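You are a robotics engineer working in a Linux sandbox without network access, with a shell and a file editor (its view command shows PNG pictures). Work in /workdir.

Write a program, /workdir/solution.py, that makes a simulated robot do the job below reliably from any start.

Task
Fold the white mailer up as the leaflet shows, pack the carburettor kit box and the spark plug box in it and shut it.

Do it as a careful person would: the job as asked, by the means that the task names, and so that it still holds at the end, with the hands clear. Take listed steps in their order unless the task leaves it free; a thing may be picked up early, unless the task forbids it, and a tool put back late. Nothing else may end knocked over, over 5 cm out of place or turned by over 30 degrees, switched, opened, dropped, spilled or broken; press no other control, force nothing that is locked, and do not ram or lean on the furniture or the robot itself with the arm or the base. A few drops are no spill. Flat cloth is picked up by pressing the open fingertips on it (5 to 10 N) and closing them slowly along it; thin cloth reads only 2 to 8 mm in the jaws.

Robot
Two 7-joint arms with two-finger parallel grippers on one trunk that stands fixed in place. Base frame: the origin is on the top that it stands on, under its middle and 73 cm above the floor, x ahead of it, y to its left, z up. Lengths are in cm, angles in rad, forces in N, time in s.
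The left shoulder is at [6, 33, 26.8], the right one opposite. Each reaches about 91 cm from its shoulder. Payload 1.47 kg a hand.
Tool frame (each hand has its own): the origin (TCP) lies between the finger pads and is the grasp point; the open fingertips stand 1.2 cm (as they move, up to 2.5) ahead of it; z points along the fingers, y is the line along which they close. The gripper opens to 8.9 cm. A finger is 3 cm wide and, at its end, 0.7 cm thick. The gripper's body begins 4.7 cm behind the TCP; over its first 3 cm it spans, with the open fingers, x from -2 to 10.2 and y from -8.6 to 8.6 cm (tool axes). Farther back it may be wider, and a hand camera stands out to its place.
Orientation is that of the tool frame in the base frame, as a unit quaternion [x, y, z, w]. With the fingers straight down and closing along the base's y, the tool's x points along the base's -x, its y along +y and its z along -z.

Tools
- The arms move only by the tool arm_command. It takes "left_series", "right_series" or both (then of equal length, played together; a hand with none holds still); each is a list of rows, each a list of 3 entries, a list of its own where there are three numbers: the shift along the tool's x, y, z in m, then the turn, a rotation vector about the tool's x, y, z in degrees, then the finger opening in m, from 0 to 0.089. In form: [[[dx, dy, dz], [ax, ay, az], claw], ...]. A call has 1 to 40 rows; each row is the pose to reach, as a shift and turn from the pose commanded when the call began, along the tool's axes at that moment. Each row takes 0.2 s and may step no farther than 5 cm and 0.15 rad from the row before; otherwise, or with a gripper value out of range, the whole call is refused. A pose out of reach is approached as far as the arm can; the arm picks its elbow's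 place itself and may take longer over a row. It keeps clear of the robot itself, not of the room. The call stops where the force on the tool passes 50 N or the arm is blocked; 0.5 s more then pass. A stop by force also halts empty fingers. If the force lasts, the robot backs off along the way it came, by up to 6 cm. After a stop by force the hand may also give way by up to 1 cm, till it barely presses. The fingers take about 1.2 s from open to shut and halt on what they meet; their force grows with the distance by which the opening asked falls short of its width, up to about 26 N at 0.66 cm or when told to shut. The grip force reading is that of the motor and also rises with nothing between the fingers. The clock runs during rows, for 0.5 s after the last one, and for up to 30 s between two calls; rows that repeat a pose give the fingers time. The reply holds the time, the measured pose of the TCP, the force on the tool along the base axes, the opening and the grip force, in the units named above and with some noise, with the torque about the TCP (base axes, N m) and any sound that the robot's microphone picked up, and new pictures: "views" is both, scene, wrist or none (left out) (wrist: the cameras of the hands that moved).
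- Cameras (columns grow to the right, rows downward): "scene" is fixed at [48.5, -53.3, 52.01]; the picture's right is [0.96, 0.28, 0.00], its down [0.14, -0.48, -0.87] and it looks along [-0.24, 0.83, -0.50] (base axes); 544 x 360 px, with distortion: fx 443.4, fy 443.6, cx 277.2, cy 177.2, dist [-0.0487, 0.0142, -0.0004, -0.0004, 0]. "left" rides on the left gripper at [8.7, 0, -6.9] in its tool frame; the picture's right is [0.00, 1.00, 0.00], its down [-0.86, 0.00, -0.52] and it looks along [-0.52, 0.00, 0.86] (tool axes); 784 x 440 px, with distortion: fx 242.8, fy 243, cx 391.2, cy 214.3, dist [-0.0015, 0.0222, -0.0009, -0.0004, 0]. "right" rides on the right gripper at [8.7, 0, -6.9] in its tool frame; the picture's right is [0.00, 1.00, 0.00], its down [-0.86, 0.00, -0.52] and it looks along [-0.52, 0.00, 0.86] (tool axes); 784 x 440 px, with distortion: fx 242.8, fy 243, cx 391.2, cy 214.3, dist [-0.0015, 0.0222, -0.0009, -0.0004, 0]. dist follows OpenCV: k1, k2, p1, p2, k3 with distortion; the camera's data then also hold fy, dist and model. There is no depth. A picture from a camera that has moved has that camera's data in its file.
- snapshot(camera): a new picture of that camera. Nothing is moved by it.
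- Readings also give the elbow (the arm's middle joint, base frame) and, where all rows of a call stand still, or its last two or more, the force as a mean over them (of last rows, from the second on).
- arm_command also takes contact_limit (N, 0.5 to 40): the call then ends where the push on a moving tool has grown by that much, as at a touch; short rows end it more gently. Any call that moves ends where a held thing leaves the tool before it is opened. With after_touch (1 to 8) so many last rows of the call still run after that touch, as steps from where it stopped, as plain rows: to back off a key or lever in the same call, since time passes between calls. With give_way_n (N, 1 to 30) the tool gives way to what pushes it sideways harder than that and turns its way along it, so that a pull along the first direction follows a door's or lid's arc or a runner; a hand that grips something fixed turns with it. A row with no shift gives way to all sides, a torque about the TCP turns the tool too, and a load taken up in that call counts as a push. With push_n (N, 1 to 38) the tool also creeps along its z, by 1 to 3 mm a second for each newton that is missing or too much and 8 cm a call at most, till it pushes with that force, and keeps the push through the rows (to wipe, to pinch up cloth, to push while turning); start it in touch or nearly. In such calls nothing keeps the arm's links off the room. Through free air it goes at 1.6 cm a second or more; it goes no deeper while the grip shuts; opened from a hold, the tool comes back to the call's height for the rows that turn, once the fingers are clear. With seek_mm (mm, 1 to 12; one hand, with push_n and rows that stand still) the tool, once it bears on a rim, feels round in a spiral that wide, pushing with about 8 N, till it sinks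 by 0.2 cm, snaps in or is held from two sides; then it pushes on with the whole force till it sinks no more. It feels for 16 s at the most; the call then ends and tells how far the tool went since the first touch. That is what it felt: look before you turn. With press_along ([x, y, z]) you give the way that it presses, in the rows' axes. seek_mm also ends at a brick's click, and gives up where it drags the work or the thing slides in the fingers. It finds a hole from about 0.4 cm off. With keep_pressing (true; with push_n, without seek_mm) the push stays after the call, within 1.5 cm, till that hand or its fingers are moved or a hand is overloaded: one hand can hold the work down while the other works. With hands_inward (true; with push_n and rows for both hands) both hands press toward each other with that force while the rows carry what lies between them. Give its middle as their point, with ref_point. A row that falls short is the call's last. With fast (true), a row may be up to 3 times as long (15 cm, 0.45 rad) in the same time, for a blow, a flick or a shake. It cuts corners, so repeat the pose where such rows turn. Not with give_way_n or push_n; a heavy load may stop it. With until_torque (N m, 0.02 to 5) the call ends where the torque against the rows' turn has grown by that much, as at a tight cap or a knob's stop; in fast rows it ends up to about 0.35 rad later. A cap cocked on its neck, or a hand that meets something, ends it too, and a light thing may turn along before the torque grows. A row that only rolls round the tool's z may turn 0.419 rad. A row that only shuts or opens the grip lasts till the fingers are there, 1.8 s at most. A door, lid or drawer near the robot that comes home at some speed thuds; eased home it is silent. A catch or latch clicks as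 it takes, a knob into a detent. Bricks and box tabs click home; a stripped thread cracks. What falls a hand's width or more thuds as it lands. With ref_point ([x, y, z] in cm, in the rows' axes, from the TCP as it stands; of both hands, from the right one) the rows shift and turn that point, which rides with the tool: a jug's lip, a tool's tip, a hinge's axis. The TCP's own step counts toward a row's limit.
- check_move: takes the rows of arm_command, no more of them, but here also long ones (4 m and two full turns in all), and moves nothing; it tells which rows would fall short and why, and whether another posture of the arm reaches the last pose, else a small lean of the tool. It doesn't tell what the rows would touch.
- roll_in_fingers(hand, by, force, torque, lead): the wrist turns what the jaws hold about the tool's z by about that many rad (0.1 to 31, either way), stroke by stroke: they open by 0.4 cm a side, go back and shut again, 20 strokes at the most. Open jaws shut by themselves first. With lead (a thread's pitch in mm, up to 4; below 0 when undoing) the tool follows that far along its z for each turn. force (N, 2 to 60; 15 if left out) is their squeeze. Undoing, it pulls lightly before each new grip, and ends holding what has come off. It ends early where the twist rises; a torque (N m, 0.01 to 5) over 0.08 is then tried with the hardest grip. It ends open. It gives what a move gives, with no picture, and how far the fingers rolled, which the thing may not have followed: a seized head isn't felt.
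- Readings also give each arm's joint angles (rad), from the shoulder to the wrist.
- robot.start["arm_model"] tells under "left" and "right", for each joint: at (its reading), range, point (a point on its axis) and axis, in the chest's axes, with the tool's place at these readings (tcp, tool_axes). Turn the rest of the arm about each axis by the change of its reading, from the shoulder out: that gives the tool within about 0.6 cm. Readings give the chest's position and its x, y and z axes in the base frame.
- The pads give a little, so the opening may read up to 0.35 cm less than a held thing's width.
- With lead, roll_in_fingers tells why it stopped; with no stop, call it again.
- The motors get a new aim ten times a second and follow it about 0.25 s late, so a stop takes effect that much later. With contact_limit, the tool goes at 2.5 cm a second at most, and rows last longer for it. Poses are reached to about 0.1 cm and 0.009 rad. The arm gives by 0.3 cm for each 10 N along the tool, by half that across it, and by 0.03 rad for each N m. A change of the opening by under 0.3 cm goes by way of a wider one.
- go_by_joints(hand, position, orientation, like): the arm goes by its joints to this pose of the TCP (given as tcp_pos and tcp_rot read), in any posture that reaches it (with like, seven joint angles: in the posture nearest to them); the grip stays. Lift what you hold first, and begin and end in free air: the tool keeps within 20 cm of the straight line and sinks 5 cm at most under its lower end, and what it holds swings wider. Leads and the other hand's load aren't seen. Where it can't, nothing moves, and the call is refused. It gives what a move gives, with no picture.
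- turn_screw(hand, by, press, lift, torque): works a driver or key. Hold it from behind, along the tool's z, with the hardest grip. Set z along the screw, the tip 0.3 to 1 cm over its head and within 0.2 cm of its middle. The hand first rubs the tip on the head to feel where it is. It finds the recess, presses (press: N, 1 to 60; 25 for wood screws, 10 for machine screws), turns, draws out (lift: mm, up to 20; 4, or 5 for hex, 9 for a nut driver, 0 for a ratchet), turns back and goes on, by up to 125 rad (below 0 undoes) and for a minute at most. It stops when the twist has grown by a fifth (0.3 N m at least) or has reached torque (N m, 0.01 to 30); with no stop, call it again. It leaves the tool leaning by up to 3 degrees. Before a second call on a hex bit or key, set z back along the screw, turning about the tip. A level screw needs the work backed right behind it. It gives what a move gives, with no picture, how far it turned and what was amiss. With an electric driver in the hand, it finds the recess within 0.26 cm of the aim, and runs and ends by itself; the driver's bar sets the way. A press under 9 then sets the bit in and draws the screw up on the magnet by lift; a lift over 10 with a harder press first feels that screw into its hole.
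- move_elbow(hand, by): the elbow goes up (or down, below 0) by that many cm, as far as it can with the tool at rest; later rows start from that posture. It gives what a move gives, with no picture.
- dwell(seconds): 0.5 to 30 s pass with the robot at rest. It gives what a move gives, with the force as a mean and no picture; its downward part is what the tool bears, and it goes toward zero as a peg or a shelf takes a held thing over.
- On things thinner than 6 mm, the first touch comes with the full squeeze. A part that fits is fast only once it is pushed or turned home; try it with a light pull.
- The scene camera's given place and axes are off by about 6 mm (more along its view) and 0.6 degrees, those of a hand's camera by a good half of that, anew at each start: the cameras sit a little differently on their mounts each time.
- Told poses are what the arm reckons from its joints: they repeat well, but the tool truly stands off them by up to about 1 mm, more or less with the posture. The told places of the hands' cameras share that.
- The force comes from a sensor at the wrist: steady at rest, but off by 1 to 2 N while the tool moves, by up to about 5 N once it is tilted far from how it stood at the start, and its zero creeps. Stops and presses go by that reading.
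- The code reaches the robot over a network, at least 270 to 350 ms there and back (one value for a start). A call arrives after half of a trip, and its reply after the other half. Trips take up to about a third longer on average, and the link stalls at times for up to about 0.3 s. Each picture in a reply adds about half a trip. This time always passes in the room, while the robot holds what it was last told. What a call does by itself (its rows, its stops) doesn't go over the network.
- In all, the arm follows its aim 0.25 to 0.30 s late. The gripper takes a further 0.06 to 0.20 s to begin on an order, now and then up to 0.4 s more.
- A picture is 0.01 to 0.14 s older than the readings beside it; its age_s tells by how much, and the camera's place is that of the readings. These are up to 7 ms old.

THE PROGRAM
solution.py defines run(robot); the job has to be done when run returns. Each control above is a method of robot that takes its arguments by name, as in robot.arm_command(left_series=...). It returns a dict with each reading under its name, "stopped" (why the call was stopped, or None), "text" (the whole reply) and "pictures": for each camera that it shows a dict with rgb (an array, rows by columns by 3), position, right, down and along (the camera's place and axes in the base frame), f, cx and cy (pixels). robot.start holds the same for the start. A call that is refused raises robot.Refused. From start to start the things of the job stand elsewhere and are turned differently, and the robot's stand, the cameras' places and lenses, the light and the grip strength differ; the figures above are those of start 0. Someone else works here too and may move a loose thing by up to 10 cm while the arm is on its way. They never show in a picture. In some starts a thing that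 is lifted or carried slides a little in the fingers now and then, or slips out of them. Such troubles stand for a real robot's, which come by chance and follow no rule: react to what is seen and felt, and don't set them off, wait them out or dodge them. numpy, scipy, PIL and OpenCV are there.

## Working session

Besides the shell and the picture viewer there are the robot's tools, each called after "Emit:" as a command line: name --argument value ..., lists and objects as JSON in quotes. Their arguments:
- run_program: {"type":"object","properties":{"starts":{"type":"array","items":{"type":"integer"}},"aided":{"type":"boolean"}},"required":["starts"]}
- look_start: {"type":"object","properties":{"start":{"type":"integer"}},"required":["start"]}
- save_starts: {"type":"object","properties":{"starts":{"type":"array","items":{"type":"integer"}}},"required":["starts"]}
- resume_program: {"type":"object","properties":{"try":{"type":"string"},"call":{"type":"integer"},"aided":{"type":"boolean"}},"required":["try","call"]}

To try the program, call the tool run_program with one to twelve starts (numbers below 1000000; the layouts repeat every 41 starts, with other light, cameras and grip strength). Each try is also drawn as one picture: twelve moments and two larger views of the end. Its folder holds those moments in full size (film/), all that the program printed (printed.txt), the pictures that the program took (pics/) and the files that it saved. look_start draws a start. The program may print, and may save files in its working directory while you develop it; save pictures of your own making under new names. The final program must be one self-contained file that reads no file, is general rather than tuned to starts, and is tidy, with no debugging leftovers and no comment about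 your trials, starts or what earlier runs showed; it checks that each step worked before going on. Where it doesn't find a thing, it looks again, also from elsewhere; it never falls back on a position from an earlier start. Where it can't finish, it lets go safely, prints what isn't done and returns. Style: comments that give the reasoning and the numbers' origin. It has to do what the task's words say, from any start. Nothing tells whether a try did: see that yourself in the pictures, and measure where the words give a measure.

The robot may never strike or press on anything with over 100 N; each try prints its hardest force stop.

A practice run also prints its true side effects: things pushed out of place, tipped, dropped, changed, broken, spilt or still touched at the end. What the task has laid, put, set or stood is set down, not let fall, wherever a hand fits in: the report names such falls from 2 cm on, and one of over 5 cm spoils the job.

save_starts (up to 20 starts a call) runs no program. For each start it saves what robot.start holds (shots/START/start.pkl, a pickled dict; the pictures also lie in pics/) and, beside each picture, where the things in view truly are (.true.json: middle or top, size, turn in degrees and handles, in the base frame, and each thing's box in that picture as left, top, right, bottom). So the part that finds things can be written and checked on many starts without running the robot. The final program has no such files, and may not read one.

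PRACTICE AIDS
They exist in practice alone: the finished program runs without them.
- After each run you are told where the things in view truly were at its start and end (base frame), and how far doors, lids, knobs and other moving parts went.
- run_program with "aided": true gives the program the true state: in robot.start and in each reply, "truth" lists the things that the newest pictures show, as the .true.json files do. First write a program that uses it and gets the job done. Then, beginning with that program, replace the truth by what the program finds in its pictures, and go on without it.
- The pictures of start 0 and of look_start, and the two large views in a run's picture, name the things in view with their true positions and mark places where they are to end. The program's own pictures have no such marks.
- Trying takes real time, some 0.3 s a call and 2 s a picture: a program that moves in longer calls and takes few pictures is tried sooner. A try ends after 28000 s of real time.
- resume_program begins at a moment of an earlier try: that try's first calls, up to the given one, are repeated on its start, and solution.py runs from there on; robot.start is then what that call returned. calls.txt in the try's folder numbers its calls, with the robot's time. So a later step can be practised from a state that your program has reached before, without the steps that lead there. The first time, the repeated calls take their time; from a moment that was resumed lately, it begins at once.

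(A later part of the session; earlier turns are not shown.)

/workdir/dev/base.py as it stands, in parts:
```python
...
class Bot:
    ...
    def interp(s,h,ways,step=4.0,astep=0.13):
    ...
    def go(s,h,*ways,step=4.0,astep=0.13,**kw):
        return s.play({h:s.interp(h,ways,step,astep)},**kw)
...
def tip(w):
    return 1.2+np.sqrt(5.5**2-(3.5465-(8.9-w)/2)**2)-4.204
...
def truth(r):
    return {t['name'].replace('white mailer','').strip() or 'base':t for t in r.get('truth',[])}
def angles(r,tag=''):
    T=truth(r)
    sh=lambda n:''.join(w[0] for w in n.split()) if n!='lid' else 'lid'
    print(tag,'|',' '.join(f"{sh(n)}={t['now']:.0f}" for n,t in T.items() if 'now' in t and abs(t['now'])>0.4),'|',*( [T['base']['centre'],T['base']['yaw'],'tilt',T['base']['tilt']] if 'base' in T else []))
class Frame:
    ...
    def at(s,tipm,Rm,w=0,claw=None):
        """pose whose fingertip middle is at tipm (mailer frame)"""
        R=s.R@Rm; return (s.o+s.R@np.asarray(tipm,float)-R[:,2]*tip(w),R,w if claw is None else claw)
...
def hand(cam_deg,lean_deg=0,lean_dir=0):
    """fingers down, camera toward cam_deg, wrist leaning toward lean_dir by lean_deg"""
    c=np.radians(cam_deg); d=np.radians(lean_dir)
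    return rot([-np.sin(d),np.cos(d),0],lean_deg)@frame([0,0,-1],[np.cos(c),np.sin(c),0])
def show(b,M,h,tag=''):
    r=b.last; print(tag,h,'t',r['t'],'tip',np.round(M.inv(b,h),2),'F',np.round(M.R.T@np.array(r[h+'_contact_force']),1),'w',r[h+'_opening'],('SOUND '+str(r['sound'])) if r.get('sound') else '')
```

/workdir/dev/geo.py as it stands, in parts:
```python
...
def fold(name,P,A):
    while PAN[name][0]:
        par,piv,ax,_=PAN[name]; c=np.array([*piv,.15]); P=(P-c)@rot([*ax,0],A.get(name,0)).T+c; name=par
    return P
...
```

Emit:
run_program --starts '[13]' --aided true

```text
start 13: the program ran to its end; ended at 51 s after 24 calls; force stops 0; side effects: mailer front is still touched; mailer back is still touched; picture: runs/022_start13/film.png
truly, at the start (base frame, cm): white mailer middle [30.9, 1.8, 0.2], turned 87.0 degrees; carburettor kit box middle [17.1, 23.5, 0.9], turned 7.0 degrees; white mailer inside top [30.5, 1.8, 0.3], turned 87.0 degrees; spark plug box middle [11.0, -16.7, 1.1], turned 167.0 degrees; white mailer left front ear middle [38.3, -9.9, 0.2], turned to -0.0 degrees (shut 90.0, open 0.0); white mailer left outer wall middle [30.1, -10.7, 0.2], turned to -0.0 degrees (shut 90.0, open 0.0); white mailer left wall top middle [29.9, -14.1, 0.2], turned to -0.0 degrees (shut 90.0, open 0.0); white mailer left inner wall middle [29.7, -17.5, 0.2], turned to -0.0 degrees (shut 90.0, open 0.0); white mailer front wall middle [39.1, 1.3, 0.2], turned to -0.0 degrees (shut 90.0, open 0.0); white mailer right inner wall middle [32.0, 21.2, 0.2], turned to -0.0 degrees (shut 90.0, open 0.0); white mailer left back ear middle [22.1, -9.0, 0.2], turned to 0.0 degrees (shut 90.0, open 0.0); white mailer right wall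 top middle [31.8, 17.8, 0.2], turned to -0.0 degrees (shut 90.0, open 0.0); white mailer right front ear middle [39.6, 12.6, 0.2], turned to -0.0 degrees (shut 90.0, open 0.0); white mailer right outer wall middle [31.6, 14.3, 0.2], turned to -0.0 degrees (shut 90.0, open 0.0); white mailer back wall middle [22.6, 2.3, 0.2], turned to -0.0 degrees (shut 90.0, open 0.0); white mailer right back ear middle [23.4, 13.5, 0.2], turned to 0.0 degrees (shut 90.0, open 0.0)
truly, at the end (base frame, cm): white mailer middle [27.1, 1.9, 5.1], turned 87.0 degrees; carburettor kit box middle [17.1, 23.5, 0.9], turned 7.0 degrees; white mailer inside top [26.8, 1.9, 4.8], turned 87.0 degrees; spark plug box middle [11.0, -16.7, 1.1], turned 167.0 degrees; white mailer back wall middle [22.5, 2.2, 0.2], turned to 74.5 degrees (shut 90.0, open 0.0); white mailer front wall middle [29.1, 1.8, 13.1], turned to 2.3 degrees (shut 90.0, open 0.0); white mailer lid middle [14.4, 2.7, 0.2], turned to 1.0 degrees (shut 90.0, open 0.0); white mailer right back ear middle [23.4, 13.4, 0.2], turned to 0.2 degrees (shut 90.0, open 0.0); white mailer left front ear middle [28.4, -9.4, 13.0], turned to -0.0 degrees (shut 90.0, open 0.0); white mailer right lid wing middle [15.1, 13.2, 0.2], turned to 0.3 degrees (shut 90.0, open 0.0); white mailer right outer wall middle [27.8, 14.4, 5.1], turned to 0.5 degrees (shut 90.0, open 0.0); white mailer tuck flap middle [6.7, 3.1, 0.3], turned to -0.0 degrees (shut 90.0, open 0.0); white mailer right wall top middle [27.9, 17.9, 5.1], turned to -0.0 degrees (shut 90.0, open 0.0); white mailer left outer wall middle [26.3, -10.5, 5.1], turned to 0.3 degrees (shut 90.0, open 0.0); white mailer left back ear middle [22.0, -9.0, 0.2], turned to 0.1 degrees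 (shut 90.0, open 0.0); white mailer left lid wing middle [13.8, -7.8, 0.2], turned to 0.0 degrees (shut 90.0, open 0.0)
truly, parts that move: white mailer left front ear turns from 90 (shut) to 0 (open) degrees: -0 at the start, -0 to -0 on the way, -0 at the end; white mailer left outer wall turns from 90 (shut) to 0 (open) degrees: -0 at the start, -0 to 0.3 on the way, 0.3 at the end; white mailer left wall top turns from 90 (shut) to 0 (open) degrees: -0 at the start, -0 to -0 on the way, -0 at the end; white mailer left inner wall turns from 90 (shut) to 0 (open) degrees: -0 at the start, -0 to -0 on the way, -0 at the end; white mailer front wall turns from 90 (shut) to 0 (open) degrees: -0 at the start, -0 to 8.2 on the way, 2.3 at the end; white mailer right inner wall turns from 90 (shut) to 0 (open) degrees: -0 at the start, -0 to -0 on the way, -0 at the end; white mailer left back ear turns from 90 (shut) to 0 (open) degrees: 0 at the start, 0 to 0.1 on the way, 0.1 at the end; white mailer right wall top turns from 90 (shut) to 0 (open) degrees: -0 at the start, -0 to -0 on the way, -0 at the end
press left t 15.7 tip [-9.48  3.98  0.41] F [-1.8  5.1 16.2] w 0.0 
down right t 19.4 tip [10.29  4.01  0.3 ] F [0.2 0.2 0.1] w 4.03 
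push right t 21.7 tip [9.37 4.   0.44] F [ 6.   0.7 -0.1] w 4.16 
5 15.98 right t 23.4 tip [9.23 3.96 1.88] F [ 7.4  0.7 -0.2] w 4.19 
 | fw=2 bw=4 | [30.8, 1.7, 0.6] 87.0 tilt 5
11 15.89 right t 25.1 tip [9.01 3.95 3.51] F [7.1 1.  0. ] w 4.19 
 | bw=9 fw=5 | [30.8, 1.7, 1.0] 87.0 tilt 9
18 15.77 right t 27.0 tip [8.44 3.96 5.39] F [8.  0.9 0.7] w 4.19 
 | bw=15 fw=8 | [30.6, 1.7, 1.5] 87.0 tilt 15
26 15.71 right t 28.7 tip [7.58 3.97 7.5 ] F [8.7 0.5 1.8] w 4.19 
 | bw=22 fw=8 | [30.4, 1.7, 2.2] 87.0 tilt 23
35 15.70 right t 30.6 tip [6.31 3.97 9.67] F [7.8 0.2 3.3] w 4.19 
 | bw=31 fw=8 lid=0 | [30.1, 1.8, 2.9] 87.0 tilt 31
45 15.66 right t 32.4 tip [ 4.59  3.99 11.79] F [ 7.5 -1.5  5.1] w 4.19 
 | bw=40 fw=8 lid=0 row=1 | [29.6, 1.8, 3.6] 87.0 tilt 41
 left t 32.4 tip [-9.51  3.89  0.41] F [-2.5  3.8 15.4] w 0.0 
released | bw=13 lid=0 fw=1 row=1 | [30.7, 1.7, 1.3] 87.0 tilt 13
45 right t 38.4 tip [ 3.83 -4.51 11.73] F [ 3.1 -0.2 -1.1] w 4.06 
 | bw=44 fw=5 lid=1 row=1 | [29.3, 1.8, 3.9] 87.0 tilt 45
60 right t 40.4 tip [ 0.55 -4.49 14.05] F [ 2.6 -0.3 -1. ] w 4.06 
 | bw=58 fw=5 lid=1 row=1 | [28.3, 1.9, 4.6] 87.0 tilt 59
75 right t 42.5 tip [-3.1  -4.52 15.38] F [ 2.7  0.7 -0.6] w 4.06 
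 | bw=73 fw=4 lid=1 row=1 | [27.1, 1.9, 5.1] 87.0 tilt 74
90 right t 44.5 tip [-7.05 -4.5  15.76] F [ 2.1  0.6 -0.5] w 4.06 
 | bw=88 fw=4 lid=1 row=1 | [25.8, 2.0, 5.3] 87.0 tilt 89
100 right t 46.5 tip [-9.75 -4.5  15.46] F [ 1.9 -0.5 -0.3] w 4.06 
 | bw=98 fw=4 lid=1 row=1 | [24.9, 2.1, 5.3] 87.0 tilt 99
110 right t 48.5 tip [-12.29  -4.49  14.76] F [1.6 0.1 0. ] w 4.06 
 | bw=108 fw=4 lid=1 row=1 | [24.0, 2.1, 5.1] 87.0 tilt 109
 left t 48.5 tip [-9.49  3.85  0.42] F [-2.2  3.2 15.5] w 0.0 
released | bw=74 fw=2 lid=1 row=0 | [27.1, 1.9, 5.1] 87.0 tilt 75
```

```bash
cd /workdir; cat > dev/e8.py <<'E'
def dirv(a): return np.array([np.cos(np.radians(a)),0,np.sin(np.radians(a))])
def run(robot):
    b=Bot(robot); M=Frame([30.9,1.8],87); A='right'; B='left'; v=-4.5
    hb=np.array([-5.15,v,.12])
    def pose(t):
        lean=np.interp(t,[30,100],[30,10])
        return M.at(hb+15.2*dirv(t)-dirv(-lean)*2,hand(90,lean,0),4.0)
    def to(t0,t1,tag):
        r=b.go(A,*[pose(t) for t in np.linspace(t0,t1,int(abs(t1-t0)/7)+2)[1:]],(None,),(None,),views='wrist'); show(b,M,A,tag); angles(r)
    to(110,50,'rest')
    to(50,110,'again'); robot.dwell(seconds=20); to(110,50,'rest after 20 s')
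    for i in range(2): to(50,110,'again'); to(110,50,'rest')
    to(50,122,'122'); to(122,50,'rest')
    to(50,132,'132'); show(b,M,B); to(132,60,'rest')
E
cat dev/base.py dev/e8.py > solution.py; tail -3 runs/022_start13/calls.txt
```

```text
22 46.5 s arm_command
23 48.5 s arm_command
24 50.3 s arm_command
```

Emit:
resume_program --try "022_start13" --call 23 --aided true

```text
start 13: the program ran to its end; ended at 103 s after 12 calls; force stops 0; side effects: mailer front is still touched; mailer back is still touched; mailer is still touched; picture: runs/023_start13/film.png
truly, at the start (base frame, cm): white mailer middle [30.9, 1.8, 0.2], turned 87.0 degrees; carburettor kit box middle [17.1, 23.5, 0.9], turned 7.0 degrees; white mailer inside top [30.5, 1.8, 0.3], turned 87.0 degrees; spark plug box middle [11.0, -16.7, 1.1], turned 167.0 degrees; white mailer left front ear middle [38.3, -9.9, 0.2], turned to -0.0 degrees (shut 90.0, open 0.0); white mailer left outer wall middle [30.1, -10.7, 0.2], turned to -0.0 degrees (shut 90.0, open 0.0); white mailer left wall top middle [29.9, -14.1, 0.2], turned to -0.0 degrees (shut 90.0, open 0.0); white mailer left inner wall middle [29.7, -17.5, 0.2], turned to -0.0 degrees (shut 90.0, open 0.0); white mailer front wall middle [39.1, 1.3, 0.2], turned to -0.0 degrees (shut 90.0, open 0.0); white mailer right inner wall middle [32.0, 21.2, 0.2], turned to -0.0 degrees (shut 90.0, open 0.0); white mailer left back ear middle [22.1, -9.0, 0.2], turned to 0.0 degrees (shut 90.0, open 0.0); white mailer right wall top middle [31.8, 17.8, 0.2], turned to -0.0 degrees (shut 90.0, open 0.0); white mailer right front ear middle [39.6, 12.6, 0.2], turned to -0.0 degrees (shut 90.0, open 0.0); white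 mailer right outer wall middle [31.6, 14.3, 0.2], turned to -0.0 degrees (shut 90.0, open 0.0); white mailer back wall middle [22.6, 2.3, 0.2], turned to -0.0 degrees (shut 90.0, open 0.0); white mailer right back ear middle [23.4, 13.5, 0.2], turned to 0.0 degrees (shut 90.0, open 0.0)
truly, at the end (base frame, cm): white mailer middle [23.5, 2.0, 5.0], turned 85.0 degrees; carburettor kit box middle [17.1, 23.5, 0.9], turned 7.0 degrees; white mailer inside top [23.5, 2.0, 4.5], turned 85.0 degrees; spark plug box middle [11.0, -16.7, 1.1], turned 167.0 degrees; white mailer back wall middle [22.4, 2.1, 0.2], turned to 112.8 degrees (shut 90.0, open 0.0); white mailer front wall middle [19.5, 2.3, 12.1], turned to 15.0 degrees (shut 90.0, open 0.0); white mailer lid middle [14.3, 2.8, 0.2], turned to 1.1 degrees (shut 90.0, open 0.0); white mailer right back ear middle [23.5, 13.3, 0.2], turned to 0.3 degrees (shut 90.0, open 0.0); white mailer left front ear middle [18.7, -8.9, 12.0], turned to -0.0 degrees (shut 90.0, open 0.0); white mailer right lid wing middle [15.2, 13.2, 0.2], turned to 0.2 degrees (shut 90.0, open 0.0); white mailer right outer wall middle [24.5, 14.5, 5.0], turned to 0.7 degrees (shut 90.0, open 0.0); white mailer right front ear middle [20.4, 13.6, 12.0], turned to -0.0 degrees (shut 90.0, open 0.0); white mailer right wall top middle [24.7, 18.0, 4.9], turned to -0.0 degrees (shut 90.0, open 0.0); white mailer tuck flap middle [6.6, 3.4, 0.2], turned to -0.0 degrees (shut 90.0, open 0.0); white mailer left outer wall middle [22.5, -10.4, 5.0], turned to 0.1 degrees (shut 90.0, open 0.0); white mailer left back ear middle [21.7, -9.1, 0.2], turned to 0.1 degrees (shut 90.0, open 0.0)
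truly, parts that move: white mailer left front ear turns from 90 (shut) to 0 (open) degrees: -0 at the start, -0 to -0 on the way, -0 at the end; white mailer left outer wall turns from 90 (shut) to 0 (open) degrees: -0 at the start, -0 to 0.3 on the way, 0.1 at the end; white mailer left wall top turns from 90 (shut) to 0 (open) degrees: -0 at the start, -0 to -0 on the way, -0 at the end; white mailer left inner wall turns from 90 (shut) to 0 (open) degrees: -0 at the start, -0 to -0 on the way, -0 at the end; white mailer front wall turns from 90 (shut) to 0 (open) degrees: -0 at the start, -0 to 15 on the way, 15 at the end; white mailer right inner wall turns from 90 (shut) to 0 (open) degrees: -0 at the start, -0 to -0 on the way, -0 at the end; white mailer left back ear turns from 90 (shut) to 0 (open) degrees: 0 at the start, 0 to 0.1 on the way, 0.1 at the end; white mailer right wall top turns from 90 (shut) to 0 (open) degrees: -0 at the start, -0 to -0 on the way, -0 at the end
rest right t 51.7 tip [ 2.79 -4.51 12.59] F [ 1.7 -0.6 -0.5] w 4.03 
 | bw=53 fw=1 lid=1 | [28.7, 1.8, 4.3] 87.0 tilt 54
again right t 54.9 tip [-12.28  -4.55  14.76] F [ 1.5 -0.  -0.3] w 4.06 
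 | bw=109 fw=2 lid=1 row=1 | [24.0, 2.1, 5.1] 87.0 tilt 109
rest after 20 s right t 78.9 tip [ 2.8  -4.58 12.51] F [ 1.4 -0.4 -0.5] w 4.03 
 | bw=62 fw=1 lid=1 | [28.1, 1.8, 4.8] 87.0 tilt 63
again right t 82.2 tip [-12.37  -4.55  14.75] F [ 1.7 -0.7 -0.1] w 4.06 
 | bw=109 fw=2 lid=1 row=1 | [24.0, 2.1, 5.0] 87.0 tilt 110
rest right t 85.4 tip [ 2.78 -4.52 12.49] F [ 1.6 -0.7 -0.6] w 4.03 
 | bw=62 fw=1 lid=1 | [28.1, 1.8, 4.8] 87.0 tilt 63
again right t 88.6 tip [-12.29  -4.56  14.74] F [1.3 0.2 0.2] w 4.06 
 | bw=109 fw=2 lid=1 row=1 | [24.0, 2.1, 5.0] 87.0 tilt 110
rest right t 91.8 tip [ 2.78 -4.57 12.55] F [ 1.8 -0.5 -0.4] w 4.03 
 | bw=62 fw=1 lid=1 | [28.1, 1.8, 4.8] 86.0 tilt 63
122 right t 95.0 tip [-14.47  -4.49  13.81] F [ 5.8 -0.4  1.2] w 4.16 
 | bw=113 fw=14 lid=1 row=1 | [23.5, 2.0, 5.0] 86.0 tilt 114
rest right t 98.7 tip [ 3.33 -4.53 12.85] F [ 1.7 -0.4 -0.3] w 4.03 
 | bw=61 fw=1 lid=1 | [28.0, 1.7, 4.7] 86.0 tilt 62
SHORT right [ 2.8 -0.2  2. ]
132 right t 101.9 tip [-14.5   -4.5   13.78] F [ 5.4 -1.3  2.5] w 4.16 
 | bw=113 fw=15 lid=1 row=1 | [23.5, 2.0, 5.0] 85.0 tilt 114
 left t 101.9 tip [-9.53  3.75  0.42] F [-2.7  0.9 12.4] w 0.0 
SHORT right [-15.6   0.8  -0.1]
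rest right t 103.1 tip [-14.52  -4.5   13.78] F [ 5.3 -1.3  2.5] w 4.16 
 | bw=113 fw=15 lid=1 row=1 | [23.5, 2.0, 5.0] 85.0 tilt 114
```

```bash
cd /workdir
cat > dev/e8.py <<'E'
def dirv(a): return np.array([np.cos(np.radians(a)),0,np.sin(np.radians(a))])
def run(robot):
    b=Bot(robot); M=Frame([30.9,1.8],87); A='right'; B='left'; v=-4.5
    hb=np.array([-5.15,v,.12])
    def pose(t):
        lean=np.interp(t,[30,100],[30,10])
        return M.at(hb+15.2*dirv(t)-dirv(-lean)*3.5,hand(90,lean,0),7.0)
    def to(t0,t1,tag,views='wrist'):
        r=b.go(A,*[pose(t) for t in np.linspace(t0,t1,int(abs(t1-t0)/7)+2)[1:]],(None,),(None,),views=views)
        if views: angles(r,f"{tag} t={r['t']}")
    def back(t): 
        r=b.go(A,M.at(hb+15.2*dirv(110)-dirv(-10)*2,hand(90,10,0),4.0))
    def pose(t):
        lean=np.interp(t,[30,100],[30,10]); w=4 if t>85 else 8
        return M.at(hb+15.2*dirv(t)-dirv(-lean)*w/2,hand(90,lean,0),w)
    t=52
    for n in (1,1,2,4):
        for i in range(n): robot.dwell(seconds=30)
        to(110,t,f'rest after {n*30}'); 
        if n<4: to(t,110,'',None)
        t+=3
    for i in range(2):
        robot.dwell(seconds=30); angles(b.go(A,(None,),views='wrist'),'free')
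E
cat dev/base.py dev/e8.py > solution.py
```

```text
(no output)
```

Emit:
resume_program --try "022_start13" --call 23 --aided true

```text
start 13: the program ran to its end; ended at 380 s after 19 calls; force stops 0; side effects: mailer back is still touched; picture: runs/024_start13/film.png
truly, at the start (base frame, cm): white mailer middle [30.9, 1.8, 0.2], turned 87.0 degrees; carburettor kit box middle [17.1, 23.5, 0.9], turned 7.0 degrees; white mailer inside top [30.5, 1.8, 0.3], turned 87.0 degrees; spark plug box middle [11.0, -16.7, 1.1], turned 167.0 degrees; white mailer left front ear middle [38.3, -9.9, 0.2], turned to -0.0 degrees (shut 90.0, open 0.0); white mailer left outer wall middle [30.1, -10.7, 0.2], turned to -0.0 degrees (shut 90.0, open 0.0); white mailer left wall top middle [29.9, -14.1, 0.2], turned to -0.0 degrees (shut 90.0, open 0.0); white mailer left inner wall middle [29.7, -17.5, 0.2], turned to -0.0 degrees (shut 90.0, open 0.0); white mailer front wall middle [39.1, 1.3, 0.2], turned to -0.0 degrees (shut 90.0, open 0.0); white mailer right inner wall middle [32.0, 21.2, 0.2], turned to -0.0 degrees (shut 90.0, open 0.0); white mailer left back ear middle [22.1, -9.0, 0.2], turned to 0.0 degrees (shut 90.0, open 0.0); white mailer right wall top middle [31.8, 17.8, 0.2], turned to -0.0 degrees (shut 90.0, open 0.0); white mailer right front ear middle [39.6, 12.6, 0.2], turned to -0.0 degrees (shut 90.0, open 0.0); white mailer right outer wall middle [31.6, 14.3, 0.2], turned to -0.0 degrees (shut 90.0, open 0.0); white mailer back wall middle [22.6, 2.3, 0.2], turned to -0.0 degrees (shut 90.0, open 0.0); white mailer right back ear middle [23.4, 13.5, 0.2], turned to 0.0 degrees (shut 90.0, open 0.0)
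truly, at the end (base frame, cm): white mailer middle [28.1, 1.8, 4.7], turned 86.0 degrees; white mailer inside top [27.8, 1.8, 4.4], turned 86.0 degrees; spark plug box middle [11.0, -16.7, 1.1], turned 167.0 degrees; white mailer back wall middle [22.5, 2.1, 0.2], turned to 61.5 degrees (shut 90.0, open 0.0); white mailer front wall middle [32.0, 1.6, 12.1], turned to 1.3 degrees (shut 90.0, open 0.0); white mailer lid middle [14.4, 2.6, 0.2], turned to 0.6 degrees (shut 90.0, open 0.0); white mailer right back ear middle [23.4, 13.4, 0.2], turned to 0.3 degrees (shut 90.0, open 0.0); white mailer left front ear middle [31.2, -9.7, 12.0], turned to 0.0 degrees (shut 90.0, open 0.0); white mailer right lid wing middle [15.1, 13.1, 0.2], turned to 0.2 degrees (shut 90.0, open 0.0); white mailer right outer wall middle [28.9, 14.3, 4.7], turned to 0.2 degrees (shut 90.0, open 0.0); white mailer tuck flap middle [6.7, 3.1, 0.2], turned to -0.0 degrees (shut 90.0, open 0.0); white mailer left outer wall middle [27.3, -10.7, 4.7], turned to 0.1 degrees (shut 90.0, open 0.0); white mailer left back ear middle [22.0, -9.1, 0.2], turned to 0.1 degrees (shut 90.0, open 0.0); white mailer left lid wing middle [13.8, -7.9, 0.2], turned to 0.0 degrees (shut 90.0, open 0.0); white mailer left wall top middle [27.1, -14.2, 4.7], turned to 0.0 degrees (shut 90.0, open 0.0); white mailer left inner wall middle [26.9, -17.6, 4.7], turned to 0.0 degrees (shut 90.0, open 0.0)
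truly, parts that move: white mailer left front ear turns from 90 (shut) to 0 (open) degrees: -0 at the start, -0 to -0 on the way, 0 at the end; white mailer left outer wall turns from 90 (shut) to 0 (open) degrees: -0 at the start, -0 to 0.3 on the way, 0.1 at the end; white mailer left wall top turns from 90 (shut) to 0 (open) degrees: -0 at the start, -0 to -0 on the way, 0 at the end; white mailer left inner wall turns from 90 (shut) to 0 (open) degrees: -0 at the start, -0 to -0 on the way, 0 at the end; white mailer front wall turns from 90 (shut) to 0 (open) degrees: -0 at the start, -0 to 4.2 on the way, 1.3 at the end; white mailer right inner wall turns from 90 (shut) to 0 (open) degrees: -0 at the start, -0 to -0 on the way, -0 at the end; white mailer left back ear turns from 90 (shut) to 0 (open) degrees: 0 at the start, 0 to 0.1 on the way, 0.1 at the end; white mailer right wall top turns from 90 (shut) to 0 (open) degrees: -0 at the start, -0 to -0 on the way, 0 at the end
rest after 30 t=82.5 | bw=62 fw=1 lid=1 | [28.1, 1.8, 4.7] 87.0 tilt 62
rest after 30 t=119.5 | bw=62 fw=1 lid=1 | [28.1, 1.8, 4.8] 87.0 tilt 63
rest after 60 t=187.0 | bw=62 fw=1 lid=1 | [28.0, 1.8, 4.8] 87.0 tilt 63
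rest after 120 t=316.1 | bw=63 fw=1 lid=1 | [28.0, 1.8, 4.8] 86.0 tilt 63
free | bw=62 fw=1 lid=1 | [28.1, 1.8, 4.7] 86.0 tilt 62
free | bw=62 fw=1 lid=1 | [28.1, 1.8, 4.7] 86.0 tilt 62
```

```bash
cd /workdir
cat >> dev/base.py <<'E'
def dirv(a): return np.array([np.cos(np.radians(a)),0,np.sin(np.radians(a))])
def steps(a,b,d): return np.linspace(a,b,int(np.ceil(abs(b-a)/d))+1)[1:]
def boxframe(r):
    t=truth(r)['base']; return Frame(t['centre'],t['yaw'])
E
cat > dev/e8.py <<'E'
def run(robot):
    b=Bot(robot); M=Frame([30.8,1.7],87); A='right'; B='left'; v=-4.5
    hb=np.array([-5.15,v,.15])
    def pinch(th,phi,w=0.3,claw=0):
        return M.at(hb+10.3*dirv(th)+2.9*dirv(phi),hand(90,90-phi,0),w,claw)
    b.go(A,pinch(95,90,4,4),pinch(90,90,4,4))
    r=b.go(A,pinch(90,90),(None,),views='wrist'); show(b,M,A,'pinch'); angles(r)
    HB=hand(270,35,180); HS=hand(0,25,90)
    b.go(B,M.at([-13,6,6],HB),M.at([-12,16,16],hand(300,15,180)),M.at([-8,27,16],hand(0,10,0)))
    t0=90
    for th in (55,35,15,0):
        r=b.go(A,*[pinch(t,max(t,55)) for t in steps(t0,th,7)],views='both'); show(b,M,A,th); angles(r); t0=th
    r=b.go(A,*[pinch(0,p) for p in steps(55,105,7)],(None,),(None,),views='wrist'); show(b,M,A,'105'); angles(r)
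    r=b.go(A,*[pinch(0,p) for p in steps(105,60,7)],pinch(0,60,.3,3),M.at(hb+10.3*dirv(0)+10*dirv(60),hand(90,30,0),3),views='both'); angles(r,'free')
    b.go(B,M.at([-2,18,6],HS),M.at([-2,18,1.2],HS),(None,))
    r=b.go(B,M.at([-2,18,-.1],HS),(None,),(None,),step=.3); show(b,M,B,'press')
    HA=hand(0,10,0)
    def lid(beta,r=20): 
        d=dirv(180-beta); return M.at(hb+r*d+[-1.5,0,.1],HA)
    b.go(A,M.at([8,-6,26],hand(45),0),M.at([-21,-6,26],HA),lid(43))
    t0=43
    for be in (90,120,140,155):
        r=b.go(A,*[lid(t) for t in steps(t0,be,8)],(None,),views='both'); show(b,M,A,be); angles(r); t0=be
    r=b.go(A,*[lid(t) for t in steps(t0,75,8)],M.at([-14,v,27],HA),views='both'); angles(r,'free')
    def front(phi): return M.at(np.array([5.15+1.5,3,.3])+5*dirv(phi),hand(0,5,0))
    b.go(A,M.at([14,3,27],HA),M.at([14,3,3.5],HA),front(90))
    t0=90
    for p in (130,145,155):
        r=b.go(A,*[front(t) for t in steps(t0,p,10)],(None,),(None,),views='both'); show(b,M,A,p); angles(r); t0=p
    r=b.go(A,*[front(t) for t in steps(t0,70,12)],M.at([12,3,12],HA),views='both'); angles(r,'free'); show(b,M,B)
E
cat dev/base.py dev/e8.py > solution.py
```

```text
(no output)
```

Emit:
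resume_program --try "022_start13" --call 23 --aided true

```text
start 13: the program ran to its end; ended at 106 s after 22 calls; force stops 1, the hardest at 52 N; side effects: mailer flap is still touched; mailer right inner is still touched; picture: runs/025_start13/film.png
truly, at the start (base frame, cm): white mailer middle [30.9, 1.8, 0.2], turned 87.0 degrees; carburettor kit box middle [17.1, 23.5, 0.9], turned 7.0 degrees; white mailer inside top [30.5, 1.8, 0.3], turned 87.0 degrees; spark plug box middle [11.0, -16.7, 1.1], turned 167.0 degrees; white mailer left front ear middle [38.3, -9.9, 0.2], turned to -0.0 degrees (shut 90.0, open 0.0); white mailer left outer wall middle [30.1, -10.7, 0.2], turned to -0.0 degrees (shut 90.0, open 0.0); white mailer left wall top middle [29.9, -14.1, 0.2], turned to -0.0 degrees (shut 90.0, open 0.0); white mailer left inner wall middle [29.7, -17.5, 0.2], turned to -0.0 degrees (shut 90.0, open 0.0); white mailer front wall middle [39.1, 1.3, 0.2], turned to -0.0 degrees (shut 90.0, open 0.0); white mailer right inner wall middle [32.0, 21.2, 0.2], turned to -0.0 degrees (shut 90.0, open 0.0); white mailer left back ear middle [22.1, -9.0, 0.2], turned to 0.0 degrees (shut 90.0, open 0.0); white mailer right wall top middle [31.8, 17.8, 0.2], turned to -0.0 degrees (shut 90.0, open 0.0); white mailer right front ear middle [39.6, 12.6, 0.2], turned to -0.0 degrees (shut 90.0, open 0.0); white mailer right outer wall middle [31.6, 14.3, 0.2], turned to -0.0 degrees (shut 90.0, open 0.0); white mailer back wall middle [22.6, 2.3, 0.2], turned to -0.0 degrees (shut 90.0, open 0.0); white mailer right back ear middle [23.4, 13.5, 0.2], turned to 0.0 degrees (shut 90.0, open 0.0)
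truly, at the end (base frame, cm): white mailer middle [29.1, 1.7, 0.2], turned 81.0 degrees; carburettor kit box middle [17.1, 23.5, 0.9], turned 7.0 degrees; white mailer inside top [28.7, 1.7, 0.3], turned 81.0 degrees; spark plug box middle [11.0, -16.7, 1.1], turned 167.0 degrees; white mailer right inner wall middle [32.1, 20.8, 0.2], turned to 0.2 degrees (shut 90.0, open 0.0); white mailer right wall top middle [31.5, 17.5, 0.2], turned to -0.2 degrees (shut 90.0, open 0.0); white mailer right outer wall middle [31.0, 14.0, 0.2], turned to -0.0 degrees (shut 90.0, open 0.0); white mailer right back ear middle [23.0, 14.0, 1.3], turned to 0.2 degrees (shut 90.0, open 0.0); white mailer right front ear middle [36.7, 11.9, 3.0], turned to -1.0 degrees (shut 90.0, open 0.0); white mailer front wall middle [35.0, 0.7, 3.2], turned to 75.1 degrees (shut 90.0, open 0.0); white mailer right lid wing middle [15.3, 14.4, 4.4], turned to 0.2 degrees (shut 90.0, open 0.0); white mailer back wall middle [21.1, 2.9, 1.4], turned to 22.6 degrees (shut 90.0, open 0.0); white mailer left front ear middle [33.3, -10.4, 3.0], turned to -1.0 degrees (shut 90.0, open 0.0); white mailer lid middle [13.7, 4.0, 4.4], turned to -1.3 degrees (shut 90.0, open 0.0); white mailer left outer wall middle [27.2, -10.7, 0.2], turned to 0.0 degrees (shut 90.0, open 0.0); white mailer left wall top middle [26.7, -14.1, 0.2], turned to -0.0 degrees (shut 90.0, open 0.0)
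truly, parts that move: white mailer left front ear turns from 90 (shut) to 0 (open) degrees: -0 at the start, -3.1 to -0 on the way, -1 at the end; white mailer left outer wall turns from 90 (shut) to 0 (open) degrees: -0 at the start, -0 to 0.8 on the way, 0 at the end; white mailer left wall top turns from 90 (shut) to 0 (open) degrees: -0 at the start, -0 to -0 on the way, -0 at the end; white mailer left inner wall turns from 90 (shut) to 0 (open) degrees: -0 at the start, -0 to -0 on the way, -0 at the end; white mailer front wall turns from 90 (shut) to 0 (open) degrees: -0 at the start, -0.1 to 137.9 on the way, 75.1 at the end; white mailer right inner wall turns from 90 (shut) to 0 (open) degrees: -0 at the start, -0.4 to 0.4 on the way, 0.2 at the end; white mailer left back ear turns from 90 (shut) to 0 (open) degrees: 0 at the start, 0 to 0.1 on the way, 0.1 at the end; white mailer right wall top turns from 90 (shut) to 0 (open) degrees: -0 at the start, -0.4 to -0 on the way, -0.2 at the end
pinch right t 52.2 tip [-5.11 -4.57 13.32] F [ 1.5  0.3 -0.3] w 0.32 
 | bw=90 lid=1 row=0 | [25.7, 2.0, 5.3] 87.0 tilt 90
55 right t 58.5 tip [ 2.42 -4.59 10.89] F [ 2.3 -1.  -0.3] w 0.29 
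 | fw=1 bw=53 lid=0 | [28.5, 1.9, 4.4] 87.0 tilt 54
35 right t 60.3 tip [ 4.96 -4.48  8.53] F [ 2.4 -0.5  2.5] w 0.29 
 | fw=18 bw=43 | [29.8, 1.9, 3.2] 87.0 tilt 36
15 right t 62.0 tip [ 6.51 -4.53  5.23] F [ 3.  -1.2  3. ] w 0.29 
 | fw=38 low=1 bw=24 lid=-2 | [30.6, 1.8, 1.6] 87.0 tilt 16
0 right t 63.8 tip [ 6.81 -4.54  2.54] F [ 3.9 -1.   2.2] w 0.29 
 | fw=54 low=1 bw=10 lid=-3 | [30.7, 1.8, 0.2] 87.0 tilt 0
105 right t 67.0 tip [ 4.29 -4.46  2.99] F [0.  1.2 2.7] w 0.29 
 | fw=104 bw=9 lid=-2 | [30.6, 1.8, 0.2] 87.0 tilt 0
free | fw=49 bw=19 | [31.8, 1.9, 1.7] 90.0 tilt 17
STOP stopped in row 7 (left hand): the force on the tool passed its limit at 52 N (the readings
press left t 75.3 tip [-1.87 18.15  0.39] F [-0.  -1.4  5.1] w 0.06 
90 right t 82.4 tip [-6.59 -4.65 20.3 ] F [ 0.7 -0.3  0. ] w 0.0 
 | bw=21 lid=-1 fw=49 | [32.2, 1.8, 0.2] 90.0 tilt 0
120 right t 84.7 tip [ 3.4  -4.63 17.56] F [ 0.8 -0.3 -0.1] w 0.0 
 | fw=49 bw=21 | [32.2, 1.8, 0.2] 90.0 tilt 0
140 right t 86.6 tip [ 8.65 -4.62 13.12] F [0.6 0.3 0. ] w 0.0 
 | fw=49 bw=21 | [32.2, 1.8, 0.2] 90.0 tilt 0
155 right t 88.4 tip [11.47 -4.53  8.74] F [ 0.8  0.1 -0.3] w 0.0 
 | fw=49 bw=21 | [32.2, 1.8, 0.2] 90.0 tilt 0
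free | bw=21 fw=49 lid=-1 | [32.2, 1.8, 0.2] 90.0 tilt 0
130 right t 98.5 tip [3.55 3.13 4.48] F [3.5 1.  2.1] w 0.0 
 | fw=114 bw=22 lid=-1 | [29.1, 1.7, 0.2] 81.0 tilt 0
145 right t 100.6 tip [2.6  3.19 3.53] F [ 2.4 -0.4  3.5] w 0.0 
 | fw=131 bw=22 lid=-1 | [29.1, 1.7, 0.2] 81.0 tilt 0
155 right t 102.4 tip [2.27 3.25 3.04] F [ 3.  -1.2  7.9] w 0.0 
 | fw=138 rfe=-3 bw=22 lfe=-3 lid=-1 | [29.1, 1.7, 0.2] 81.0 tilt 0
free | rfe=-1 fw=75 bw=23 lfe=-1 lid=-1 | [29.1, 1.7, 0.2] 81.0 tilt 0
 left t 105.5 tip [-1.91 18.13  0.39] F [-1.   0.1  6.1] w 0.0
```

```bash
cd /workdir
cat > dev/st.py <<'E'
HOLD={1:'right',-1:'left'}; WORK={1:'left',-1:'right'}
def wallpose(M,v,phi,cam,lift=0,w=0.3,claw=0,r=2.9):
    return M.at(np.array([5.15,v,.15+lift])+r*dirv(phi),hand(cam,90-phi,0),w,claw)
def support(Rm,n,w=0):
    """how far the shut fingertip reaches along n from its middle"""
    return 1.5*abs(n@Rm[:,0])+0.65*abs(n@Rm[:,1])
def ear_path(M,s,front,wall,H,top=122,d=3.3,along=2.6):
    f=1 if front else -1
    up=dirv(wall)*[f,1,1]; n=dirv(wall+90)*[f,1,1]; V=np.array([0,s,0.]); o=np.array([5.15*f,8.95*s,.15])+along*up
    out=[]
    for e in np.radians(np.r_[-12,steps(-12,top,14)]):
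        E=np.cos(e)*V+np.sin(e)*n; N=np.sin(e)*V-np.cos(e)*n
        out.append(M.at(o+d*E+N*(0.15+support(H,N)),H))
    return out
E
cat > dev/e8.py <<'E'
def run(robot):
    b=Bot(robot); M=Frame([30.8,1.7],87); A='right'; B='left'; v=-4.5
    hb=np.array([-5.15,v,.15])
    def pinch(M,th,phi,w=0.3,claw=0):
        return M.at(hb+10.3*dirv(th)+2.9*dirv(phi),hand(90,90-phi,0),w,claw)
    b.go(A,pinch(M,95,90,4,4),pinch(M,90,90,4,4),pinch(M,90,90),(None,))
    HB=hand(270,35,180)
    b.go(B,M.at([-13,6,6],HB),M.at([-12,16,16],hand(300,15,180)),M.at([-2,27,16],hand(0,10,0)))
    M=Frame([36,0],90)
    b.go(A,pinch(M,90,90),*[pinch(M,t,max(t,55)) for t in steps(90,0,7)])
    M=Frame([29,-2],90)
    r=b.go(A,pinch(M,0,55),*[pinch(M,0,p) for p in steps(55,112,7)],(None,),(None,),*[pinch(M,0,p) for p in steps(112,90,7)],views='both'); show(b,M,A,'front'); angles(r)
    s=1; H=hand(0,45,90)
    P=ear_path(M,s,True,90,H)
    b.go(B,M.at([9,18,10],H),P[0]); 
    r=b.go(B,*P[1:6],views='both'); show(b,M,B); angles(r)
    r=b.go(B,*P[6:],(None,),(None,),views='both'); show(b,M,B,'front ear'); angles(r)
    P=ear_path(M,s,False,58,H)
    r=b.go(B,M.at([1,17,6],H),M.at([-9,17,4],H),P[0],views='both'); show(b,M,B); angles(r)
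    r=b.go(B,*P[1:6],views='both'); show(b,M,B); angles(r)
    r=b.go(B,*P[6:],(None,),(None,),views='both'); show(b,M,B,'back ear'); angles(r)
    r=b.go(B,M.at([0,17,6],H),M.at([0,26,6],H),views='both'); show(b,M,B); angles(r)
E
cat dev/base.py dev/st.py dev/e8.py > solution.py
```

```text
(no output)
```

Emit:
resume_program --try "022_start13" --call 23 --aided true

```text
start 13: the program ran to its end; ended at 82 s after 11 calls; force stops 0; side effects: mailer front is still touched; picture: runs/026_start13/film.png
truly, at the start (base frame, cm): white mailer middle [30.9, 1.8, 0.2], turned 87.0 degrees; carburettor kit box middle [17.1, 23.5, 0.9], turned 7.0 degrees; white mailer inside top [30.5, 1.8, 0.3], turned 87.0 degrees; spark plug box middle [11.0, -16.7, 1.1], turned 167.0 degrees; white mailer left front ear middle [38.3, -9.9, 0.2], turned to -0.0 degrees (shut 90.0, open 0.0); white mailer left outer wall middle [30.1, -10.7, 0.2], turned to -0.0 degrees (shut 90.0, open 0.0); white mailer left wall top middle [29.9, -14.1, 0.2], turned to -0.0 degrees (shut 90.0, open 0.0); white mailer left inner wall middle [29.7, -17.5, 0.2], turned to -0.0 degrees (shut 90.0, open 0.0); white mailer front wall middle [39.1, 1.3, 0.2], turned to -0.0 degrees (shut 90.0, open 0.0); white mailer right inner wall middle [32.0, 21.2, 0.2], turned to -0.0 degrees (shut 90.0, open 0.0); white mailer left back ear middle [22.1, -9.0, 0.2], turned to 0.0 degrees (shut 90.0, open 0.0); white mailer right wall top middle [31.8, 17.8, 0.2], turned to -0.0 degrees (shut 90.0, open 0.0); white mailer right front ear middle [39.6, 12.6, 0.2], turned to -0.0 degrees (shut 90.0, open 0.0); white mailer right outer wall middle [31.6, 14.3, 0.2], turned to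 -0.0 degrees (shut 90.0, open 0.0); white mailer back wall middle [22.6, 2.3, 0.2], turned to -0.0 degrees (shut 90.0, open 0.0); white mailer right back ear middle [23.4, 13.5, 0.2], turned to 0.0 degrees (shut 90.0, open 0.0)
truly, at the end (base frame, cm): white mailer middle [28.9, -2.0, 0.2], turned 90.0 degrees; carburettor kit box middle [17.1, 23.5, 0.9], turned 7.0 degrees; white mailer inside top [28.5, -2.0, 0.3], turned 90.0 degrees; spark plug box middle [11.0, -16.7, 1.1], turned 167.0 degrees; white mailer front wall middle [34.0, -1.9, 3.3], turned to 89.4 degrees (shut 90.0, open 0.0); white mailer left front ear middle [34.1, -13.2, 3.2], turned to -0.0 degrees (shut 90.0, open 0.0); white mailer left outer wall middle [28.9, -14.5, 0.2], turned to 0.2 degrees (shut 90.0, open 0.0); white mailer right inner wall middle [28.8, 17.4, 0.2], turned to -0.0 degrees (shut 90.0, open 0.0); white mailer left wall top middle [28.9, -17.9, 0.2], turned to -0.0 degrees (shut 90.0, open 0.0); white mailer back wall middle [21.5, -2.0, 2.5], turned to 47.0 degrees (shut 90.0, open 0.0); white mailer right wall top middle [28.8, 14.0, 0.2], turned to -0.0 degrees (shut 90.0, open 0.0); white mailer left back ear middle [21.7, -13.2, 2.3], turned to 0.1 degrees (shut 90.0, open 0.0); white mailer right front ear middle [31.9, 7.8, 3.2], turned to 71.1 degrees (shut 90.0, open 0.0); white mailer left inner wall middle [28.9, -21.3, 0.2], turned to -0.0 degrees (shut 90.0, open 0.0); white mailer right outer wall middle [28.8, 10.5, 0.2], turned to 0.1 degrees (shut 90.0, open 0.0); white mailer right back ear middle [21.6, 9.3, 2.4], turned to 0.2 degrees (shut 90.0, open 0.0)
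truly, parts that move: white mailer left front ear turns from 90 (shut) to 0 (open) degrees: -0 at the start, -0 to -0 on the way, -0 at the end; white mailer left outer wall turns from 90 (shut) to 0 (open) degrees: -0 at the start, -0 to 0.3 on the way, 0.2 at the end; white mailer left wall top turns from 90 (shut) to 0 (open) degrees: -0 at the start, -0 to -0 on the way, -0 at the end; white mailer left inner wall turns from 90 (shut) to 0 (open) degrees: -0 at the start, -0 to -0 on the way, -0 at the end; white mailer front wall turns from 90 (shut) to 0 (open) degrees: -0 at the start, -0 to 89.6 on the way, 89.4 at the end; white mailer right inner wall turns from 90 (shut) to 0 (open) degrees: -0 at the start, -0 to -0 on the way, -0 at the end; white mailer left back ear turns from 90 (shut) to 0 (open) degrees: 0 at the start, 0 to 0.1 on the way, 0.1 at the end; white mailer right wall top turns from 90 (shut) to 0 (open) degrees: -0 at the start, -0 to -0 on the way, -0 at the end
front right t 63.9 tip [ 5.08 -4.49  3.03] F [ 0.3 -0.5  1.4] w 0.29 
 | fw=90 bw=48 | [28.8, -2.0, 0.2] 90.0 tilt 0
 left t 69.0 tip [ 3.27 12.15  2.24] F [1.5 0.9 1. ] w 0.0 
 | rfe=48 fw=89 bw=47 | [28.7, -2.0, 0.2] 91.0 tilt 0
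front ear left t 71.5 tip [1.61 8.52 2.17] F [-0.2  2.1  0.8] w 0.0 
 | rfe=118 fw=90 bw=47 | [28.8, -2.0, 0.2] 90.0 tilt 0
SHORT left [2.6 5.3 3. ]
 left t 75.1 tip [-5.78 17.13  4.2 ] F [0.2 0.1 0.7] w 0.0 
 | fw=89 rfe=71 bw=47 | [28.9, -2.0, 0.2] 90.0 tilt 0
SHORT left [-0.8  5.1  0.8]
 left t 76.4 tip [-5.77 17.14  4.2 ] F [-0.   0.2  0.5] w 0.0 
 | fw=89 rfe=71 bw=47 | [28.9, -2.0, 0.2] 90.0 tilt 0
STOP stopped in row 6 (left hand): the arm was blocked (forearm on something outside); the comm
back ear left t 78.7 tip [-3.65  9.55  3.96] F [0.4 0.1 0.5] w 0.0 
 | fw=90 rfe=71 bw=47 | [28.9, -2.0, 0.2] 90.0 tilt 0
 left t 81.2 tip [ 0.03 25.99  5.96] F [0.3 0.  0.2] w 0.0 
 | fw=89 bw=47 rfe=71 | [28.9, -2.0, 0.2] 90.0 tilt 0
```

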